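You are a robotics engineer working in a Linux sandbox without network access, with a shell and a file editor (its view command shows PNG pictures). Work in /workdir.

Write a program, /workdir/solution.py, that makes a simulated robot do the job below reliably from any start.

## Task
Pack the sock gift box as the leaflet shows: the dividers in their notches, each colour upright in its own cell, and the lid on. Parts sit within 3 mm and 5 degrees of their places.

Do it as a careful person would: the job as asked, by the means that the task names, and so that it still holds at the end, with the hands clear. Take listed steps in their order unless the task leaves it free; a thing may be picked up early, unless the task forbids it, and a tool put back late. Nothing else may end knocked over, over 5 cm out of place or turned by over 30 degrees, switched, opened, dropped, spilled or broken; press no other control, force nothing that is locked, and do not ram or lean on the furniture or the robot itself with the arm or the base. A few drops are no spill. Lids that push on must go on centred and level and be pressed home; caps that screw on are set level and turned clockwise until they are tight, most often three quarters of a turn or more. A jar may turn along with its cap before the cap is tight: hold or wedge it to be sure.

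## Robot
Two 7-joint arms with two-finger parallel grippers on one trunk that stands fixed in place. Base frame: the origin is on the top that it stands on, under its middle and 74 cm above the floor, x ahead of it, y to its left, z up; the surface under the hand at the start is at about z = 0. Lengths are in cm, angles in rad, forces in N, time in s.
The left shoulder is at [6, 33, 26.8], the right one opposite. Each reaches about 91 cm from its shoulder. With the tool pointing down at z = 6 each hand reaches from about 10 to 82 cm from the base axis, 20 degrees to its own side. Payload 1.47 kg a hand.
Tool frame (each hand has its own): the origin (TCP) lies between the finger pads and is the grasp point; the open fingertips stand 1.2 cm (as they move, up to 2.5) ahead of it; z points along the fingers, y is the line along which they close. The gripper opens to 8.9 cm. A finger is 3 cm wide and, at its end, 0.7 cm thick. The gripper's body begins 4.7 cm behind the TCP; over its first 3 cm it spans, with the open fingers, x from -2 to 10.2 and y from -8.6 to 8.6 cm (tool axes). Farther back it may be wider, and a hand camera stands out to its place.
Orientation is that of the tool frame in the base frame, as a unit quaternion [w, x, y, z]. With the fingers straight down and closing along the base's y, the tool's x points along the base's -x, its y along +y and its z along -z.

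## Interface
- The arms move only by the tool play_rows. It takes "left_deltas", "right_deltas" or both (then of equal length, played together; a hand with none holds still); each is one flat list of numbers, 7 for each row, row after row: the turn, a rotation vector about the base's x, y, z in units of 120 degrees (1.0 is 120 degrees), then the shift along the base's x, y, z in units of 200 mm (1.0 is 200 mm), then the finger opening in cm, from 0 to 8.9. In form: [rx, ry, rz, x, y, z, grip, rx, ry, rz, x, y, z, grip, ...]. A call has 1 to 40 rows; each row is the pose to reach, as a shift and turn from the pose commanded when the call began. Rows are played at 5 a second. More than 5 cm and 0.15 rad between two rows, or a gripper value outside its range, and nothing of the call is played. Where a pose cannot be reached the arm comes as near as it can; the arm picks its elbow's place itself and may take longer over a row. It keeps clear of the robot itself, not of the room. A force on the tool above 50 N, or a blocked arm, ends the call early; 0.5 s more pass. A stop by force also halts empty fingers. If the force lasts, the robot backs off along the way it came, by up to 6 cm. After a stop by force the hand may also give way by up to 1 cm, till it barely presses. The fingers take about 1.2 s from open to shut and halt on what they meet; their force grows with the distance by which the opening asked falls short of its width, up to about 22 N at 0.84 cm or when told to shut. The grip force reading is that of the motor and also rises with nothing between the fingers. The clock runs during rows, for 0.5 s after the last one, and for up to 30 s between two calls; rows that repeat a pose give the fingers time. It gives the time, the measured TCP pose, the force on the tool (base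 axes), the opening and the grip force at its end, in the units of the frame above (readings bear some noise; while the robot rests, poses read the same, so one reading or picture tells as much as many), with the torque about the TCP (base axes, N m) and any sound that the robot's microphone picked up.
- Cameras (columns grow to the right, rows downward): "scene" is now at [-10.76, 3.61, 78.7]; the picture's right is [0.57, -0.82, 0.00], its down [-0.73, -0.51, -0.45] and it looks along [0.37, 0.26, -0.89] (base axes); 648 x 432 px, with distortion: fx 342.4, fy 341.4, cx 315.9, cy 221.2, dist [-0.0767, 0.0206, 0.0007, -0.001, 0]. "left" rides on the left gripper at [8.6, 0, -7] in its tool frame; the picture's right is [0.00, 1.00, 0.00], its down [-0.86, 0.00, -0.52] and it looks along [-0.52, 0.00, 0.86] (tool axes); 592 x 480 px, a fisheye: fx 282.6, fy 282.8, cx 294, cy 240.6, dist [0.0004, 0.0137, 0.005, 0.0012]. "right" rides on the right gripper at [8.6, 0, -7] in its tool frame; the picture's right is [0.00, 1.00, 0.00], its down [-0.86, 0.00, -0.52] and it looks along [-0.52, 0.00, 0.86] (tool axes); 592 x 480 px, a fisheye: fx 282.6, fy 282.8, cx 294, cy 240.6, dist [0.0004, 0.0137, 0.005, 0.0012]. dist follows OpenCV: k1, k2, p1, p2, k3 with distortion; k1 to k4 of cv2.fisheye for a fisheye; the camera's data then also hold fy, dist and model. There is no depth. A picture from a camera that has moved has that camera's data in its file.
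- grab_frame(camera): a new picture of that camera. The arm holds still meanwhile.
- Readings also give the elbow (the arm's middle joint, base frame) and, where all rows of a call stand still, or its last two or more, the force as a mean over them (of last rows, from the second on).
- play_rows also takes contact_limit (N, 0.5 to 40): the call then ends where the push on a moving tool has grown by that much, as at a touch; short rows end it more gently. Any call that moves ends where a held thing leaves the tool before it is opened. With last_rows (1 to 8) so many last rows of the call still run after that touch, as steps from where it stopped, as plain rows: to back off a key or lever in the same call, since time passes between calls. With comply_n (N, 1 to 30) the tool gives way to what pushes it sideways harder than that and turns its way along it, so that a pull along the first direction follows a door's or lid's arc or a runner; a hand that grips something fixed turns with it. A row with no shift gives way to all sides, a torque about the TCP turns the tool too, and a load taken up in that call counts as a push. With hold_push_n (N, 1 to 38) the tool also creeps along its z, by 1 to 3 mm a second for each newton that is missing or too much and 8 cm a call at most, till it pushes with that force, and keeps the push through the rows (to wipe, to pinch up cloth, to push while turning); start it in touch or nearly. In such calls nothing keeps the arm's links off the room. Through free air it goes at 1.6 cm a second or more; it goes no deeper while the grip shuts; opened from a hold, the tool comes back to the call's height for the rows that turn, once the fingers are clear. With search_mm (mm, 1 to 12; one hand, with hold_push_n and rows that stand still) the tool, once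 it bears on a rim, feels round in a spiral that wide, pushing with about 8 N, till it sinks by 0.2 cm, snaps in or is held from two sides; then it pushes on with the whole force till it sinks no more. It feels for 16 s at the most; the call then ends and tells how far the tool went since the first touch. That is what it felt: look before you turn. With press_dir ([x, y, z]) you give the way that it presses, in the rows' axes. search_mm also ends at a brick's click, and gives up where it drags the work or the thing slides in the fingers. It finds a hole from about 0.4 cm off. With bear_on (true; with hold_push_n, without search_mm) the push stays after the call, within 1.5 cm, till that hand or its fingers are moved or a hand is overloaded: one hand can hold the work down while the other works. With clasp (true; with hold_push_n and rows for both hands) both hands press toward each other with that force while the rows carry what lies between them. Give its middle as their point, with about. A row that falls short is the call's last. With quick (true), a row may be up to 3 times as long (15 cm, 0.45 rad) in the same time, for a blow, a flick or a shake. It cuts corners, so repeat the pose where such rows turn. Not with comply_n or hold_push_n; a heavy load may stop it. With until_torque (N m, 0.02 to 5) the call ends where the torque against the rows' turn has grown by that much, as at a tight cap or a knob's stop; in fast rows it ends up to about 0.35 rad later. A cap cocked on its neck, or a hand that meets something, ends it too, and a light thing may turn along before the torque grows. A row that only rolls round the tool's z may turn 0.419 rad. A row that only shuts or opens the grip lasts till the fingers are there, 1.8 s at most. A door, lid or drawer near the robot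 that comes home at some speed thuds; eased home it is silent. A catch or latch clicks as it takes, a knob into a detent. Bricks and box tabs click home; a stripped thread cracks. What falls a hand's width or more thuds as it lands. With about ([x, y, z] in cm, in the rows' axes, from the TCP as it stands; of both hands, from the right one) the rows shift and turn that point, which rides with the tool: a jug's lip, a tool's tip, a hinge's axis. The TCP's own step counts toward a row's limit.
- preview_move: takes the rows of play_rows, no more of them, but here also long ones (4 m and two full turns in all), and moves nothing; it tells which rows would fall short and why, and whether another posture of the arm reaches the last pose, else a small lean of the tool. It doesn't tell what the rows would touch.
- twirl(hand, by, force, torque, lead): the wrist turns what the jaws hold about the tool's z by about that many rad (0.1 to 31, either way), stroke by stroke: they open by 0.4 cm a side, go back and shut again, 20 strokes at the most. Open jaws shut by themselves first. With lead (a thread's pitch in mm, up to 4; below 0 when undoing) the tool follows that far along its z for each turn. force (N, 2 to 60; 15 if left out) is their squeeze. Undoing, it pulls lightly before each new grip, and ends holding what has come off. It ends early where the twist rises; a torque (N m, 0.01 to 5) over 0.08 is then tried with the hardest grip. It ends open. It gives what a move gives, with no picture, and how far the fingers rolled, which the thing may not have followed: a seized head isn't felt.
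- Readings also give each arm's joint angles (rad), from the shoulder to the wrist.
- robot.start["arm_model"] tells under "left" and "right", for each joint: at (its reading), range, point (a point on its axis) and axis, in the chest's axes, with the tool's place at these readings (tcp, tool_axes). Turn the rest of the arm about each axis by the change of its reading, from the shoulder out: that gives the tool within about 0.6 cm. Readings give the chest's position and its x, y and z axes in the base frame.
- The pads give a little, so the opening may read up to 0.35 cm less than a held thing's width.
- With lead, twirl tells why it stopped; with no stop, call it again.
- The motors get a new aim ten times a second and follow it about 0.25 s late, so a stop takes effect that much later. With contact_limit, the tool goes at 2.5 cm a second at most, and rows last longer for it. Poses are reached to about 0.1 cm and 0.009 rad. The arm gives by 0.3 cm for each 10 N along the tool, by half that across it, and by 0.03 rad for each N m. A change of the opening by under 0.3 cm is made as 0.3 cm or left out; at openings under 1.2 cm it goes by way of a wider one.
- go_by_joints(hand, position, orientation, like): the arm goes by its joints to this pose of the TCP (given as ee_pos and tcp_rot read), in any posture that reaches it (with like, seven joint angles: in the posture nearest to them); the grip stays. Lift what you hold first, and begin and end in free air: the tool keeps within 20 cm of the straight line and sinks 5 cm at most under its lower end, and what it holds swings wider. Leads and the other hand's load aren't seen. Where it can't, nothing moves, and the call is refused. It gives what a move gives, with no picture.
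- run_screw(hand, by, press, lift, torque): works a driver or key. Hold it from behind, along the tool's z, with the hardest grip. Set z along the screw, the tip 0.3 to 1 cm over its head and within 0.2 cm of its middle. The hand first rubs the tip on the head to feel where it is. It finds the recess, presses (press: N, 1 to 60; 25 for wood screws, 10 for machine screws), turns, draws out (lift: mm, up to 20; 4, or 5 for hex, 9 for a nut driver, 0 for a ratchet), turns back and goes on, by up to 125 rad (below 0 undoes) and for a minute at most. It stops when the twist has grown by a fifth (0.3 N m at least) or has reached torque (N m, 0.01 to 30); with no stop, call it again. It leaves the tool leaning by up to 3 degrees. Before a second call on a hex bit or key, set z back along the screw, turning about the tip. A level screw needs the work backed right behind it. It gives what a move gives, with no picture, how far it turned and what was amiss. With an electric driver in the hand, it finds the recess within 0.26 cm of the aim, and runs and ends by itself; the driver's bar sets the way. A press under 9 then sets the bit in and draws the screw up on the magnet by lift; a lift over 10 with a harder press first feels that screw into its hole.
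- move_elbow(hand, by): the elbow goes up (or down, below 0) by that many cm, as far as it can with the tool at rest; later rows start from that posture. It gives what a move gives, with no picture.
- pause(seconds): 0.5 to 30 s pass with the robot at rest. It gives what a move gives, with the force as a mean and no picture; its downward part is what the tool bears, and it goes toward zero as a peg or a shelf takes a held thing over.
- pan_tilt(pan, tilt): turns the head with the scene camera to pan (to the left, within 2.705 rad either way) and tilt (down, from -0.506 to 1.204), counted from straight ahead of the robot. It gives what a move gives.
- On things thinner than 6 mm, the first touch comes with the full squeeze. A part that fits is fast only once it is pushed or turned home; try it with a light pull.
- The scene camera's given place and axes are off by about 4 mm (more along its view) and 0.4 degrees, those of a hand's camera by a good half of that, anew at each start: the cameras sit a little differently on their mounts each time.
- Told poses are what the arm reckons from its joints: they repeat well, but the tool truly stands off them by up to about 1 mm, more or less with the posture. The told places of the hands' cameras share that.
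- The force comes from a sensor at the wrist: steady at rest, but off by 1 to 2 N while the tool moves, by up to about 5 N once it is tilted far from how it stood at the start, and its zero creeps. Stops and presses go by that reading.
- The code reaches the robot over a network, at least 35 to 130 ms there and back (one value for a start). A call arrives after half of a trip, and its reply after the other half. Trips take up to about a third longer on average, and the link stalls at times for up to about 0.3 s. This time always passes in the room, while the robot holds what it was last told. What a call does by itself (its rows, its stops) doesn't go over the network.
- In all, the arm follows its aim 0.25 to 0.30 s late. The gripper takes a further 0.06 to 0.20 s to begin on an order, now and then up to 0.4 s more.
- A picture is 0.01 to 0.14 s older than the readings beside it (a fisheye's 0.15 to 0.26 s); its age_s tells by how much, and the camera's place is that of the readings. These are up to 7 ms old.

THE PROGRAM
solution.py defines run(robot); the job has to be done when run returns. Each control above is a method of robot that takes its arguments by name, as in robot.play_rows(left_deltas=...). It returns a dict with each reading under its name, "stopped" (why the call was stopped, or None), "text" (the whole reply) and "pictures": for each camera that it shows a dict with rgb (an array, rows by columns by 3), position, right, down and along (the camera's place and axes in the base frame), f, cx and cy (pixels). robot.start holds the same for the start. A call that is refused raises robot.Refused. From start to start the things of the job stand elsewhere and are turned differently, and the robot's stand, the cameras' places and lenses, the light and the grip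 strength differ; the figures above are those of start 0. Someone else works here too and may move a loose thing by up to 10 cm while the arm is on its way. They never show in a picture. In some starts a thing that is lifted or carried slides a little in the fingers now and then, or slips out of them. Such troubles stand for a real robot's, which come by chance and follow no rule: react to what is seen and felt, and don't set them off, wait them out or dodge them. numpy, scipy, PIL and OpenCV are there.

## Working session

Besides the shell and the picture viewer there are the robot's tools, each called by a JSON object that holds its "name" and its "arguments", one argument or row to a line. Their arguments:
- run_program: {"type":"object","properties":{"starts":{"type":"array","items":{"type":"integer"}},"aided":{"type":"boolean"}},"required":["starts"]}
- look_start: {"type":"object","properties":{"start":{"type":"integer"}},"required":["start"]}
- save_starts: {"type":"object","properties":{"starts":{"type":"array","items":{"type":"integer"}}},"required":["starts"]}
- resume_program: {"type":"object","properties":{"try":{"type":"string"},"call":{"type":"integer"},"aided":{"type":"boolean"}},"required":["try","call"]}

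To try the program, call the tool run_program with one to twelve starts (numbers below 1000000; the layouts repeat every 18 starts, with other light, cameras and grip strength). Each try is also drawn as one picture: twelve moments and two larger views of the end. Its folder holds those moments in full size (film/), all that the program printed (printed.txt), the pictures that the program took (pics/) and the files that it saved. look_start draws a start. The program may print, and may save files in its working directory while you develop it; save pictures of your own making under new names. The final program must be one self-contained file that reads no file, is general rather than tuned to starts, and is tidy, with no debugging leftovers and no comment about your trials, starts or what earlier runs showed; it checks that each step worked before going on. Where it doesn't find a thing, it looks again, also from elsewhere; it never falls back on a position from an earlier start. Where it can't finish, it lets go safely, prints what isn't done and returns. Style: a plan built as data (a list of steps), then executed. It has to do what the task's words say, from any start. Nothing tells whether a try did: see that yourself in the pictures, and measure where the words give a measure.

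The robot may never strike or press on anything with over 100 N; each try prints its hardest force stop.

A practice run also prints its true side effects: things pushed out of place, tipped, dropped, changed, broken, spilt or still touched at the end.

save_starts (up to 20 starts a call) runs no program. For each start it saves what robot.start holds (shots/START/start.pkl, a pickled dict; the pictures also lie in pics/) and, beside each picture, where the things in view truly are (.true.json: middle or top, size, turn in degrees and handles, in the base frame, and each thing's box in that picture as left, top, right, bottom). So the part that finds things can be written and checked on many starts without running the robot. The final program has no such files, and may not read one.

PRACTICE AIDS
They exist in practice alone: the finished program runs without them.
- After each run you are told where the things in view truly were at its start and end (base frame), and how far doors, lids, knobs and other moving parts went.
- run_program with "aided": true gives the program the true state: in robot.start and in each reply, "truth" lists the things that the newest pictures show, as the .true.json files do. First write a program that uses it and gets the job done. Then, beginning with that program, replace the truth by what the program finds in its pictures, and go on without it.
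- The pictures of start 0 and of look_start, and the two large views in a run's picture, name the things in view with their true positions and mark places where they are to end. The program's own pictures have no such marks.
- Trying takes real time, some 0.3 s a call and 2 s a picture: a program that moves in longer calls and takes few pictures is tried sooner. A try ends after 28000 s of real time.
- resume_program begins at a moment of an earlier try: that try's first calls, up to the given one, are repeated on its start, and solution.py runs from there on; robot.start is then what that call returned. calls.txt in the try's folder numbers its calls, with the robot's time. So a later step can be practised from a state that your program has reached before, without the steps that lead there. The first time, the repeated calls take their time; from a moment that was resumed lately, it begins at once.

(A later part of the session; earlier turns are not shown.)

```bash
cd /workdir; cat src/e_pack.py
```

```text
# ------------------------------------------------------------------- packing

LOOKOUTS = [tool_down(24, 54, 21), tool_down(24, 56, 21, np.pi / 2), tool_down(34, 50, 21), tool_down(30, 25, 21)]
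SITES = [np.array([28, y, 0]) for y in (30, 52, 5, -20)]    # from over these, the hands see the whole work area
# How the hands stand to pass a part: the right one level, the left one over its fingertips with the camera turned away.
EXCHANGE = {"right": tool_down(29.5, 19.5, 23.5, -2, -np.pi / 2), "left": tool_down(29.5, 19.5, 23.5, -2)}


class Way:
    """How a part is to be moved: by which arm, with which grip, and where to (`spot`, or else its seat), turned how.

    `finish` is what is done with it once it is lifted. From then on, `source` is the tool's pose at that moment, `held` the part's pose in the tool's frame
    at that moment, and `seen` that pose as it was last seen."""

    def __init__(self, cost, arm, grip, turn, spot, finish):
        self.cost, self.arm, self.grip, self.turn, self.spot, self.finish = cost, arm, grip, turn, spot, finish
        self.source, self.held, self.seen, self.troubles = None, None, None, 0

    def begin(self, source, held):
        self.source, self.held, self.seen = source, held, held
        return self


class Packer:
    def __init__(self, robot, parts):
        self.robot, self.parts, self.box, self.eye, self.way = robot, parts, Box(), Eye(), None
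        # The left arm works with its wrist turned over, which lets it reach close in.
        self.left = Arm(robot, "left", (13, 49), np.radians(-25), (30, np.radians(80), 22), [0.2, -0.4, -1.3, 2.15, 2.7, -1.15, 0.1])
        self.right = Arm(robot, "right", (24, 69), -np.pi, (32, np.radians(-15), 28), [-0.26, -0.3, 0, 2.2, 0, 1.3, 0])
        self.arms = self.left, self.right
        self.backdrop, self.rack, self.failed_poses = np.full(GROUND.shape[:2], np.inf), [], []
        self.fixtures = [(flat(*arm.base), (0, 0, 6, 40)) for arm in self.arms] + [(flat(0, 0), (0, 0, 4, 80))]

    # Getting ready

    def get_ready(self):
        """Brings both arms into their working postures, clear of the scene camera's sight."""
        for arm in self.arms:
            arm.rise(33)
        self.right.take_posture(self.right.rest, self.right.rest_joints)
        self.left.take_posture(tool_down(12, 68, 33), [-1.4, -0.3, 0, 2.2, 0, 1.3, 1.7])
        self.left.take_posture(self.left.rest, self.left.rest_joints)
        for arm in self.arms:
            arm.rest_joints = arm.joints
        self.robot.pan_tilt(pan=0.4, tilt=1.1)

    def find_box(self):
        self.survey()
        for lookout in reversed(LOOKOUTS):
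            if self.box.pose is not None:
                return
            self.left.travel(lookout)
            self.box.pose = self.box.find(self.left.look())
        raise Trouble("the box was not found")

    def calibrate(self, arm):
        """Looks at the box from four sides, and finds the seat of the camera that makes the pictures agree."""
        self.make_way(arm)
        views = []
        for height, twist in (22, 0), (13, -1.4), (13, 0), (13, 1.4):
            arm.travel(arm.above(self.box.pose[:3, 3], height, twist), 13)
            views.append(arm.look())
            self.see_box(views[-1])
        rims = [Evidence(view, view.rgb[..., 1],
                         lambda x, view=view: (place(level_change(self.box.pose, x), RIM_OUTLINE), view.camera(x[3:])))
                for view in views]
        for shift in lattice((0, 0.5, -0.5), (0, 0.5, -0.5)):
            x = fit(rims, [1, 1, 0.1, 0.3, 0.3, 0.3, 0.005, 0.005, 0.005], (13, 9, 6, 4, 2, 2), [0, 0, 0, *shift, 0, 0, 0, 0])
            note("calibrated", arm.name, x * 10, [(int(e.hits(x).sum()), int(e.inside.sum())) for e in rims])
            if all(rim.hits(x).sum() > 0.7 * rim.inside.sum() for rim in rims):
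                arm.eye.mount, self.box.pose = x[3:], level_change(self.box.pose, x)
                note.eyes(self)
                return
        raise Trouble(f"the {arm.name} camera's pictures of the box do not agree")

    def calibrate_head(self):
        """Finds the seat of the scene camera that shows the box where the hands have measured it, if it shows the box at all."""
        view = self.look_from_head()
        seen = self.box.see(view)
        if seen is None or apart(seen, self.box.pose)[0] > 3:
            return
        rim = Evidence(view, view.rgb[..., 1], lambda x: (place(self.box.pose, RIM_OUTLINE), view.camera(x)))
        shift = (self.box.pose - seen)[:3, 3] @ view.told[:3, :3]
        self.eye.mount = fit([rim], [0.5, 0.5, 0.5, 0.007, 0.007, 0.007], (4, 3, 2, 2), [*shift, 0, 0, 0])
        note("calibrated head", shift, self.eye.mount, rim.hits(self.eye.mount).mean())
        note.eyes(self)

    def make_way(self, working=None):
        for arm in self.arms:
            if arm is not working:
                arm.go_to_rest()

    # Looking

    def loose(self):
        return [part for part in self.parts if part not in self.box.contents]

    def standing(self, but=None):
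        """The solids of the loose parts whose poses are known."""
        return [(part.pose, part.shape) for part in self.loose() if part is not but and part.pose is not None]

    def others(self, part):
        """The solids of all else that is known, the box apart."""
        return self.fixtures + self.standing(part) + [(self.box.pose @ other.seat, other.shape) for other in self.box.contents]

    def find_standing(self, part, view):
        """The part's pose if it stands as it should outside the box, or None."""
        alike = [(other.pose, other.shape) for other in self.loose()
                 if other is not part and other.pose is not None and not isinstance(other, Roll)]
        return part.find(view, (clearance(GROUND + 2 * Z, self.fixtures + [self.box.solid()] + alike) > 1) & (self.backdrop > 0))

    def see_box(self, view):
        covers = [(arm.tool @ self.way.held, Roll.shape) for arm in self.arms if isinstance(arm.holding, Roll)]
        found = self.box.see(view, covers)
        if found is None:
            self.survey()
            raise Trouble("the box is not in sight")
        if apart(found, self.box.pose)[0] > 1.5: note("BOX MOVED", self.box.pose[:2, 3], found[:2, 3])
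        self.box.pose = found

    def look_from_head(self):
        self.make_way()
        return View(self.robot.grab_frame(camera="scene")["pictures"]["scene"], self.eye)

    def survey(self):
        """Notes roughly where the box, the lid and the loose rolls are now."""
        view = self.look_from_head()
        box = self.box.see(view)
        if box is not None and (self.box.pose is None or apart(box, self.box.pose)[0] > 1.5):
            if self.box.pose is not None: note("BOX MOVED (scene)", self.box.pose[:2, 3], box[:2, 3])
            self.box.pose = box
        for part in reversed(self.loose()) if self.box.pose is not None else ():
            unsuited = isinstance(part, Divider) or part.pose is not None and (part.fallen(part.pose) or self.box.holds(part.pose))
            found = None if unsuited else self.find_standing(part, view)
            if found is not None and (part.pose is None or apart(found, part.pose)[0] > 2):
                if part.pose is not None: note("MOVED (scene)", part.name, part.pose[:2, 3], found[:2, 3])
                part.pose = found
        return view

    def map_backdrop(self):
        """Notes how far each place is from the big things that stand beyond the work, such as the leaflet and cartons."""
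        view = self.survey()
        tone = view.at(cv2.GaussianBlur(view.tone, (0, 0), 1.5), GROUND)
        covered = ((np.abs(tone[..., :2]).max(-1) > 0.07) | (tone[..., 2] > 0.2)) & (GROUND[..., 0] > 42)
        covered &= in_sight(view, GROUND.reshape(-1, 3), self.standing()).reshape(covered.shape)
        covered = cv2.morphologyEx(np.uint8(covered), cv2.MORPH_OPEN, np.ones((5, 9)))
        self.backdrop = cv2.distanceTransform(1 - covered, cv2.DIST_L2, 3) - cv2.distanceTransform(covered, cv2.DIST_L2, 3)
        note.backdrop(self)

    def look_over(self, part, view):
        """Looks for the part where it should stand. Dividers look alike, so all loose ones are told apart afresh."""
        kin = [other for other in self.loose() if isinstance(part, Divider) and isinstance(other, Divider) and other is not part]
        for other in kin:
            other.pose = None if other.pose is None else other.refine(view, other.pose, 0.55)
        for other in sorted(kin + [part], key=lambda other: -other.shape[0]):
            if other.pose is None:
                other.pose = self.find_standing(other, view)
                if isinstance(other, Divider) and other.pose is not None and clearance(other.pose[None, :3, 3], self.rack)[0] > 0:
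                    self.rack.append((raised(other.pose, -other.pose[2, 3]), SLOT_SHAPE))

    def face(self, site, heading, height=21):
        """A picture of a site, taken in about that heading by whichever hand gets there easily, or None."""
        options = [(self.cost(arm, tool, 0, self.fixtures) + back / 5 + abs(turn) + 0.5 * arm.rests(), arm, tool)
                   for arm in self.arms for turn in (0, 0.5, -0.5) for back in (0, 7, 14)
                   for tool in [flat(*site[:2], 0, heading + turn) @ tool_down(-back, 0, height)]]
        for cost, arm, tool in sorted(options, key=lambda option: option[0]):
            if cost < 6:
                self.make_way(arm)
                arm.opening = 0
                if arm.reaches(*arm.over(tool, height)):
                    arm.travel(tool, height)
                    return arm.look()
        return None

    def seek(self, part, site):
        """Looks round a site for the part, however it may lie. Unless it is seen to stand as it should,
        a second round follows, about where it seems to be."""
        views, guesses = [], [self.box.pose @ other.seat for other in self.loose() if other.shape == part.shape]
        for headings in (0, -2.1, 2.1), (1, 3.1, -1):
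            fresh = [view for view in (self.face(site, heading) for heading in headings) if view]
            views += fresh
            if not isinstance(part, Divider):
                guesses = [T for T in (self.find_standing(part, view) for view in fresh) if T is not None] + guesses
                found = part.confirmed(views, guesses)
                if found is not None:
                    part.pose = found
                    note.seek(self, part, views, site)
                    return
            found = part.seek(views, site, self.backdrop > 2, self.others(part)) if len(views) > 1 else None
            if found is not None:
                part.pose, site = found, found[:3, 3]
            note.seek(self, part, views, site)

    def locate(self, part):
        """Finds the part: where it was lost, else where such parts stand, else anywhere."""
        if isinstance(part, Divider) and part.pose is not None and lies(part.pose):
            part.lose(part.pose)
        if part.pose is None and part.near is not None:
            self.seek(part, part.near)
        elif part.pose is not None and not isinstance(part, Divider):
            self.survey()
        if part.pose is None and not isinstance(part, Divider):
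            self.survey()
        for lookout in LOOKOUTS:
            if part.pose is None:
                self.make_way(self.left)
                self.left.travel(lookout)
                self.look_over(part, self.left.look())
        for site in SITES:
            if part.pose is None:
                self.seek(part, site)
        part.near = None
        if part.pose is None:
            raise Trouble(f"the {part.name} was not found")

    def prefer_standing(self, part):
        """If a divider has fallen against a like one that still stands, that one goes first."""
        if isinstance(part, Divider) and lies(part.pose):
            fallen, core = part.pose, place(backed(part.pose, -part.HEIGHT / 2), part.core)
            for other in self.loose():
                if other.shape == part.shape and other.pose is not None and not lies(other.pose):
                    if clearance(core, [(other.pose, other.shape)]).min() < 4 and core[:, 2].mean() < other.pose[2, 3] + 3:
                        part.pose, other.pose = other.pose, fallen
                        return

    def post_watcher(self, part):
        """The right hand's camera watches a divider from the side, since the left one sees it only edge on."""
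        x, y = (self.box.pose @ part.seat)[:2, 3]
        post = tool_down(x + 7, y - 21.5, 16, np.pi)
        if isinstance(part, Divider) and apart(post, self.right.aim)[0] > 2:
            self.right.opening = 0
            self.right.move(*self.right.over(post, CLEAR))

    def views_of_seat(self, arm, part):
        """Pictures of the part's seat, the first by that arm, all brought to agree on where the box is."""
        views = [arm.look()]
        self.see_box(views[0])
        if isinstance(part, Divider):
            self.post_watcher(part)
            views.append(self.right.look())
            box = self.box.refine(views[1], self.box.pose)
            if box is not None:
                views[1].told = self.box.pose @ inverse(box) @ views[1].told
        return views

    def sits(self, part):
        """Whether a part that was let go over its seat sits there."""
        seat = self.box.pose @ part.seat
        if part.near is None or np.linalg.norm(part.near[:2] - seat[:2, 3]) > 5:
            return False
        arm = min(self.arms, key=lambda arm: apart(arm.aim, seat)[0])
        if np.linalg.norm((arm.aim - seat)[:2, 3]) > 8:
            arm = self.left
            self.make_way(arm)
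            arm.travel(arm.above(seat[:3, 3], 16, 0), 19)
        views = self.views_of_seat(arm, part)
        seat = self.box.pose @ part.seat
        found = part.seated(views, seat)
        note.check(part, seat, found)
        return found is not None and apart(found, seat)[0] < 0.22 and apart(found, seat)[1] < 0.06

    # Choosing a way

    def arms_for(self, part):
        return self.arms if isinstance(part, Roll) else [self.left]

    def solids(self, part):
        """What the hand has to keep clear of while it moves that part."""
        table = flat(0, 0, -10.5), (200, 200, 0, 10)
        return self.others(part) + self.rack + [table] + ([self.box.solid()] if isinstance(part, Roll) else self.box.walls())

    def cost(self, arm, tool, opening, solids):
        """How awkward and tight a pose is, and whether it has led to trouble before."""
        strain = arm.strain(tool)
        if strain == np.inf:
            return strain
        body, fingers = place(tool, HAND_BODY), place(tool, np.vstack(finger_pieces(opening)))
        gap, room = clearance(fingers, solids).min(), clearance(body, solids).min()
        if min(gap, room) < 0:
            return np.inf
        room = min(room, clearance(body, self.fixtures).min() - 1.5)
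        backdrop = on_map(self.backdrop, np.vstack([body, fingers])).min()
< truncated lines 285-388 >
... away from what leaves the fingers no room round it.
        Tells whether that could be done."""
        middle, solids = backed(part.pose, -part.shape[3] / 2), self.others(part) + self.rack + self.box.walls()
        shifts = level_grid(0, 1, (0, 0), (12, 12)).reshape(-1, 3)
        swept = place(middle, part.core) + np.linspace(0, 1, 13)[:, None, None, None] * shifts[:, None]
        room = np.minimum(self.room_round(part, swept), 4)
        merit = room[-1].mean(1) - 0.05 * np.linalg.norm(shifts, axis=1) - 9 * (room.min((0, 2)) < min(room[0].min() - 0.1, 0.5))
        shift = pose(shifts[merit.argmax()])
        tips = [tool_down(*middle[:3, 3] + (part.shape[2] + fingertip(0) + 0.3) * Z, yaw_of(middle) + turn) for turn in (0, np.pi)]
        options = [(max(self.cost(arm, raised(T, 2), 0, solids) for T in (tool, shift @ tool)), arm, tool) for arm in self.arms for tool in tips]
        cost, arm, tool = min(options, key=lambda option: option[0])
        note("  DRAG", shift[:2, 3], arm.name, cost)
        if cost == np.inf or np.linalg.norm(shift[:3, 3]) < 1.5:
            return False
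        part.lose(middle)
        arm.opening = 0
        arm.travel(raised(tool, CLEAR - tool[2, 3]))
        arm.feel_way(raised(tool, 4))
        arm.move(raised(tool, -1), step=0.25, touch=2)
        arm.wipe(shift @ arm.aim, 3)
        part.lose(arm.aim)
        arm.rise(CLEAR)
        return True

    def pick(self, part, way):
        """Takes the part and lifts it."""
        arm, stands = way.arm, part.pose
        part.lose(stands)
        arm.opening = self.opening_for(part, stands)
        lookout = raised(backed(stands @ way.grip, 2.5), 3.5)
        self.failed_poses.append(stands @ way.grip)
        arm.travel(raised(lookout, max(0, CLEAR - lookout[2, 3])))
        arm.feel_way(lookout)
        self.failed_poses.pop()
        if not part.fallen(stands) and not part.passed_on(stands):
            self.post_watcher(part)
            seen = part.refine(arm.look(), stands)
            if seen is None or apart(seen, stands)[0] > 3:
                raise Trouble(f"the {part.name} is not where it was")
            stands = min((seen @ turn for turn in part.turns), key=lambda T: apart(T, stands)[1])
        tool, by_edges = stands @ way.grip, isinstance(part, Divider) and lies(stands)
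        self.failed_poses.append(tool)
        arm.feel_way(raised(backed(tool, 2.5), 2.5), backed(tool, 2.5))
        arm.move(backed(tool, -0.7 * by_edges), step=0.25 if by_edges else 0.5, touch=2 if by_edges else 5)
        if arm.aim[2, 3] > tool[2, 3] + 0.4:
            raise Trouble(f"the fingers met something on the way to the {part.name}")
        if by_edges:
            arm.move(raised(arm.aim, 0.1))
        elif way.spot is None or lies(stands):
            seen = part.at_grip(arm.look(), stands)
            if seen is None or apart(seen, stands)[0] > 0.25: note("  at grip", None if seen is None else (inverse(stands) @ seen)[:3, 3])
            if seen is None or apart(seen, stands)[0] > 0.6:
                part.pose = seen if lies(stands) else None
                raise Trouble(f"the {part.name} is not between the fingers as expected")
            stands = seen
        arm.grip(part, part.HEIGHT if by_edges else part.width)
        self.failed_poses.pop()
        held = inverse(arm.aim) @ stands
        self.way = way.begin(arm.aim, pose((0, -(held @ way.grip)[1, 3], 0)) @ held)
        arm.move(raised(arm.aim, 1.5), raised(arm.aim, 7.8), step=1)
        if arm.aim[2, 3] < way.source[2, 3] + 5:
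            raise Trouble(f"the {part.name} could not be lifted")

    def hover(self, part, way):
        """Brings the part over its seat, and looks how it sits in the hand and where the box is."""
        arm = way.arm
        for _ in range(4):
            end = self.goal(part, way) @ inverse(way.seen)
            if np.linalg.norm((end - arm.aim)[:2, 3]) > 2:
                arm.travel(raised(end, part.carry), end[2, 3] + part.carry)
            arrived = arm.move(*arm.over(raised(end, part.approach), end[2, 3] + part.approach), step=0.5, touch=5)
            views = self.views_of_seat(arm, part)
            found = part.in_hand(views, arm.tool @ way.held, arm.tool)
            found = part.in_hand(views, arm.tool @ way.seen, arm.tool) if found is None else found
            if found is None:
                note("  IN HAND: none")
                raise Trouble(f"the {part.name} cannot be made out in the hand")
            note.in_hand(part, arm, found, way.held)
            way.seen = inverse(arm.tool) @ found
            shift, turn = apart(self.goal(part, way) @ inverse(way.seen), end)
            if arrived and shift < 0.5 and turn < 0.03:
                return
        if not arrived:
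            raise Trouble(f"the {part.name} met something over its place")

    def lower(self, part, way, nudge):
        """Lowers the part along its entry and pushes it home. Tells whether it got there."""
        arm, poses = way.arm, part.entry(way.grip, way.troubles)
        entry = [self.goal(part, way) @ flat(*nudge) @ T @ inverse(way.seen) for T in poses]
        end = raised(entry[-1], -poses[-1][2, 3])
        if not arm.move(entry[0], step=0.6, touch=5):
            note("  STOPPED early", arm.tool[2, 3] - end[2, 3])
            return False
        for T in entry[1:]:
            if not any(arm.move(T, step=0.18, touch=push) for push in part.pushes):
                note("  STOPPED in entry", arm.tool[:3, 3] - T[:3, 3], arm.tool[2, 3] - end[2, 3])
                return False
        for push in part.pushes:
            arm.move(raised(end, -0.6), step=0.18, touch=push)
            if arm.tool[2, 3] - end[2, 3] > 0.2: note("  STOPPED %.2f" % (arm.tool[2, 3] - end[2, 3]), nudge, push)
        return arm.tool[2, 3] - end[2, 3] < 0.3

    def draw_box_clear(self, part, arm):
        """Slides the box by a seated divider, if it stands so near an arm's base that hands and lid have little room."""
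        shifts = level_grid(0, 0.5, (0, 0), (2.5, 2.5)).reshape(-1, 3)
        outline = place(self.box.pose, lattice(np.linspace(-12.25, 12.25, 11), (-6.45, -3, 0, 3, 6.45), [1])) + shifts[:, None]
        merit = (np.minimum(clearance(outline, self.fixtures).min(1), 4.5) - 0.6 * np.linalg.norm(shifts, axis=1) +
                 3 * np.minimum(clearance(outline, self.standing(part)).min(1), 2))
        shift = pose(shifts[merit.argmax()])
        if shift[:3, 3].any():
            note("  DRAW", shift[:2, 3])
            before = arm.aim
            arm.move(shift @ before, step=0.2, touch=10)
            self.box.pose = flat(*(arm.aim - before)[:2, 3]) @ self.box.pose

    def put_in(self, part, way):
        for nudge in part.nudges:
            self.hover(part, way)
            if self.lower(part, way, nudge):
                if isinstance(part, Divider):
                    self.draw_box_clear(part, way.arm)
                part.lose(self.goal(part, way))
                way.arm.let_go(part.release)
                way.arm.rise(way.arm.aim[2, 3] + 7)
                return
            way.troubles += 1
        self.failed_poses.append(self.goal(part, way) @ way.grip)
        raise Trouble(f"the {part.name} does not go in")

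    @staticmethod
    def set_down(arm, tool):
        """Lowers what the hand holds at that pose of the tool until it bears, and lets it go."""
        arm.travel(raised(tool, 7.8), tool[2, 3] + 7.8)
        if arm.move(raised(tool, 2.5), step=0.6, touch=4):
            arm.move(raised(tool, -1), step=0.2, touch=4)
        arm.let_go(arm.width + 1.5)
        arm.rise(arm.aim[2, 3] + 9)

    def relay(self, part, way):
        self.set_down(way.arm, self.goal(part, way) @ inverse(way.held))
        part.pose = way.spot
        if isinstance(part, Divider):
            part.lose(way.spot)

    @staticmethod
    def pass_on(part, giver, taker, tool):
        """The taker comes along its fingers to that pose and takes the part over."""
        taker.opening = min(part.width + 3.2, WIDE)
        taker.travel(backed(tool, 6), tool[2, 3])
        taker.feel_way(tool)
        taker.grip(part, part.width)
        giver.let_go(giver.width + 2)
        giver.move(backed(giver.aim, 6), step=1)

    def pass_to_right(self, part, held):
        """The right hand takes the end of a part that the left holds lying, and rolls back until its camera is on top."""
        rolled = lambda angle: EXCHANGE["right"] @ pose(turn=(0, 0, angle))
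        options = [(angle, rolled(angle) @ inverse(held @ turn @ part.end_grip)) for angle in np.linspace(-2, 2, 41) for turn in part.turns]
        angle, tool = min(options, key=lambda option: apart(option[1], EXCHANGE["left"])[1] + abs(option[0]) / 10)
        self.left.travel(tool, tool[2, 3])
        self.pass_on(part, self.left, self.right, rolled(angle))
        self.right.move(*(rolled(angle * share) for share in np.linspace(1, 0, 7)))

    def stand_up(self, part, way):
        """Passes a part that was taken lying from hand to hand, until one of them can carry it on upright."""
        giver = way.arm
        taker = self.right if giver is self.left and isinstance(part, Roll) else self.left
        self.make_way()
        self.right.take_posture(raised(backed(EXCHANGE["right"], 6), 9), [1.14, 0, 0, 2.4, 0, -0.9, 0])
        if giver is self.left:
            self.pass_to_right(part, way.held)
        else:
            self.right.travel(EXCHANGE["right"])
        start = self.right.aim @ (inverse(part.end_grip) if giver is self.left else way.held)
        spots = self.free_spots(part) if isinstance(part, Roll) else [None]
        grips = [(cost, grip) for cost, grip in part.grips if grip[2, 2] < -0.99]
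        ways = [way for spot in spots for way in self.ways(part, taker, grips, start, spot)
                if apart(start @ way.grip, EXCHANGE[taker.name])[1] < 0.14 and way.grip[0, 3] >= 0]
        if not ways:
            raise Trouble(f"no arm can carry the {part.name} on")
        onward = min(ways, key=lambda way: way.cost)
        if taker is self.left:
            self.pass_on(part, self.right, self.left, start @ onward.grip)
        self.way = onward.begin(way.source if onward.spot is None else self.goal(part, onward) @ onward.grip, inverse(onward.grip))
        self.make_way(taker)

    # The steps

    def pack(self, part):
        """Moves the part until it is seen to sit in its seat."""
        for tries in range(8):
            if not any(arm.holding for arm in self.arms):
                if self.sits(part):
                    return self.box.contents.append(part)
                self.locate(part)
                self.prefer_standing(part)
                way = self.choose(part)
                cramped = way is not None and way.cost > 2.5 and lies(part.pose) and tries < 2
                if (cramped or way is None and part.passed_on(part.pose)) and self.drag_clear(part):
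                    continue
                if way is None:
                    part.lose(part.pose)
                    raise Trouble(f"no arm reaches the {part.name} and its place")
                self.pick(part, way)
            self.way.finish(part, self.way)
        raise Trouble(f"the {part.name} does not sit right")

    def recheck(self):
        """Looks once more at all rolls before the lid goes on, and packs again what has been disturbed."""
        view = self.face(place(self.box.pose, 2 * Y), yaw_of(self.box.pose) + np.pi / 2, 15)
        if view is None:
            raise Trouble("no hand gets a view of the box")
        self.see_box(view)
        for part in [part for part in self.box.contents if isinstance(part, Roll)]:
            seat = self.box.pose @ part.seat
            found = part.refine(view, seat)
            note.check(part, seat, found)
            if found is None or apart(found, seat)[0] > 0.25:
                note("RECHECK", part.name)
                self.box.contents.remove(part)
                part.lose(seat)
        for part in self.loose():
            if isinstance(part, Roll):
                self.pack(part)

    def back_off(self, for_good=False):
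        """Takes the arms to their rest. A part is kept in hand through one trouble; else it is put back."""
        self.robot.pause(seconds=1.5)
        for arm in self.arms:
            arm.move(arm.aim)
            if arm.opening == 0 and arm.width > 0.15:
                part, carrier = arm.holding, self.way is not None and arm is self.way.arm
                if carrier:
                    self.way.troubles += 1
                if for_good or not part or not carrier or self.way.troubles > 1:
                    self.set_down(arm, self.way.source if carrier else raised(arm.aim, -8))
                    if part:
                        part.lose(arm.aim)
            arm.rise(19)
        self.make_way()

    def attempt(self, action, *arguments):
        """Does one step, several times if need be. Gives None, or what kept it from being done."""
        reason = None
        for _ in range(6):
            try:
                if reason:
                    self.back_off()
                action(*arguments)
                return None
            except (Trouble, self.robot.Refused) as trouble:
                note("TROUBLE", trouble)
                reason = str(trouble)
        return reason


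def run(robot):
    dividers = [Divider("long divider", flat(0, 0, FLOOR), 23.5)]
    dividers += [Divider("short divider", flat(x * PITCH, 0, FLOOR, np.pi / 2), 11.9) for x in (1, 0, -1)]
    rolls = [Roll(colour, flat((k % 4 - 1.5) * PITCH, (0.5 - k // 4) * PITCH, FLOOR)) for k, colour in enumerate(COLOURS)]
    lid = Lid("lid", flat(0, 0, SHOULDER))
    packer = Packer(robot, dividers + rolls + [lid])
    note.packer = packer
    plan = [("bring the arms into their working postures", packer.get_ready),
            ("find the box", packer.find_box),
            ("calibrate the right hand's camera", packer.calibrate, packer.right),
            ("calibrate the left hand's camera", packer.calibrate, packer.left),
            ("calibrate the scene camera", packer.calibrate_head),
            ("map what stands beyond the work", packer.map_backdrop),
            *((f"set a {part.name} into its notches", packer.pack, part) for part in dividers),
            *((f"stand the {part.name} in its cell", packer.pack, part) for part in rolls),
            ("check all rolls once more", packer.recheck),
            ("put the lid on", packer.pack, lid),
            ("take the hands clear", packer.make_way)]
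    for number, (_, action, *arguments) in enumerate(plan):
        reason = packer.attempt(action, *arguments)
        if reason:
            note("FAILED", plan[number][0])
            packer.attempt(packer.back_off, True)
            print(f"Stopped: {reason}. Not done: {'; '.join(step[0] for step in plan[number:])}.")
            return
    print("The box is packed and closed.")
```

```bash
cd /workdir; sed -n 283,392p src/e_pack.py
```

```text
        room = min(room, clearance(body, self.fixtures).min() - 1.5)
        backdrop = on_map(self.backdrop, np.vstack([body, fingers])).min()
        failures = sum(apart(tool, T)[0] < 3 for T in self.failed_poses if turned_alike(tool, T))
        return strain + 3 * max(0, 0.8 - gap) + 0.3 * max(0, 3 - room) + max(0, 4 - backdrop) ** 2 / 4 + 3 * failures

    def goal(self, part, way):
        return (self.box.pose @ part.seat if way.spot is None else way.spot) @ way.turn

    def opening_for(self, part, start):
        if isinstance(part, Divider) and lies(start):
            return part.HEIGHT + 1.2
        return part.release if self.box.holds(start) and not part.fallen(start) else part.opening

    def ways(self, part, arm, grips, start, spot):
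        """All ways for that arm from a start to a spot, or else to the seat."""
        solids, goal = self.solids(part), self.box.pose @ part.seat if spot is None else spot

        def holds(T, grip, opening, entry=()):
            for turn in part.turns:
                tool = T @ turn @ grip
                cost = max(self.cost(arm, each, opening, solids) for each in [tool] + [T @ turn @ step @ grip for step in entry])
                if cost < np.inf:
                    yield cost + 2 * (np.pi - tilt_of(tool)), arm.polar(tool)[3], turn

        for cost, grip in grips:
            picks = holds(start, grip, self.opening_for(part, start))
            puts = holds(goal, grip, part.release, part.entry(grip)[1:3] if spot is None else ())
            for (cost_1, twist_1, turn_1), (cost_2, twist_2, turn_2) in itertools.product(picks, puts):
                yield Way(cost + cost_1 + cost_2 + 0.1 * abs(twist_1 - twist_2), arm, turn_1 @ grip, turn_2 @ turn_1.T,
                          spot, self.put_in if spot is None else self.relay)

    def best_way(self, part, start, spot=None, grips=None):
        """The easiest way that the robot itself reckons it can go, or None. Ways like one that it cannot go come later."""
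        ways = []
        for arm in self.arms_for(part):
            usual = part.lying_grips.get(arm.name, ()) if lies(start) else part.grips if spot is None else part.relay_grips
            ways += self.ways(part, arm, grips or usual, start, spot)
        for _ in range(30):
            if not ways:
                break
            best = min(ways, key=lambda way: way.cost)
            arm, goal = best.arm, self.goal(part, best)
            pick, put = start @ best.grip, goal @ best.grip
            entry = [goal @ T @ best.grip for T in part.entry(best.grip)] if spot is None else []
            takes = arm.reaches(*arm.over(pick, CLEAR))
            if takes and arm.reaches(*arm.over(pick, CLEAR), raised(pick, 8), raised(put, 8), *entry, put):
                note(part.name, arm.name, "cost %.1f" % best.cost, "relay" if spot is not None else "", "after %d" % _ if _ else "")
                return best
            for way in [way for way in ways if way.arm is arm]:
                this, failed = (way.turn @ way.grip, best.turn @ best.grip) if takes else (way.grip, best.grip)
                way.cost += 3 * turned_alike(this, failed)
                if np.abs(this - failed).max() < 1e-6:
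                    ways.remove(way)
        return None

    def free_spots(self, part):
        """Places on the table with room for a roll, the roomiest and nearest to the box first."""
        places = level_grid(1, 1, (27, 18), (16, 34)).reshape(-1, 3)
        room = clearance(places, self.others(part) + [self.box.solid()])
        merit = np.minimum(room, 6) - 0.05 * np.linalg.norm(places - (self.box.pose @ flat(20, 0))[:3, 3], axis=1)
        for _ in range(10):
            best = np.where(room > 3.3, merit, -np.inf).argmax()
            if room[best] > 3.3:
                yield flat(*places[best, :2])
            room[np.linalg.norm(places - places[best], axis=1) < 5] = 0

    def room_round(self, part, points):
        """How much room a fallen part would have with its core at these points."""
        backdrop = on_map(self.backdrop, points.reshape(-1, 3)).reshape(points.shape[:-1])
        return np.minimum(clearance(points, self.others(part) + self.rack + self.box.walls()), backdrop) - part.shape[2]

    def free_ground(self, part):
        """A fallen divider's pose, shifted to where it has room to drop flat on the table within the left arm's reach."""
        core = place(backed(part.pose, -part.HEIGHT / 2), part.core)
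        shifts = level_grid(0, 1, (26, 40), (18, 34)).reshape(-1, 3) - [*core.mean(0)[:2], core[:, 2].min() - 1.2]
        ground = (core + shifts[:, None]) * [1, 1, 0] + Z
        room = np.minimum(self.room_round(part, ground), clearance(ground, [self.box.solid()])).min(1)
        merit = np.minimum(room, 6) - 0.15 * np.abs(np.linalg.norm(ground.mean(1)[:, :2] - self.left.base, axis=1) - 30)
        return pose(shifts[merit.argmax()]) @ part.pose

    def choose(self, part):
        """A way to the seat. Failing that, what has fallen over is lifted to be stood up, or laid where that can be done,
        and a roll goes by a free spot."""
        self.make_way()
        way = None if part.fallen(part.pose) else self.best_way(part, part.pose)
        if way is None and part.passed_on(part.pose):
            way = self.best_way(part, part.pose, raised(part.pose, 8))
            if way is not None:
                way.finish = self.stand_up
            if isinstance(part, Divider) and (way is None or way.cost > 5):
                aside = self.best_way(part, part.pose, self.free_ground(part), part.any_grips(part.pose))
                way = aside if way is None or aside and aside.cost + 2 < way.cost else way
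                note("  LAY", way and way.finish.__name__)
        by_spot = isinstance(part, Roll) and not lies(part.pose) and (way is None or way.cost > 5)
        for spot in self.free_spots(part) if by_spot else ():
            onward = self.best_way(part, spot)
            relay = onward and self.best_way(part, part.pose, spot)
            if relay:
                way = relay if way is None or relay.cost + onward.cost + 1 < way.cost else way
                break
        return way

    # Moving a part

    def drag_clear(self, part):
        """Slides a fallen part with the shut fingertips away from what leaves the fingers no room round it.
        Tells whether that could be done."""
        middle, solids = backed(part.pose, -part.shape[3] / 2), self.others(part) + self.rack + self.box.walls()
        shifts = level_grid(0, 1, (0, 0), (12, 12)).reshape(-1, 3)
        swept = place(middle, part.core) + np.linspace(0, 1, 13)[:, None, None, None] * shifts[:, None]
```

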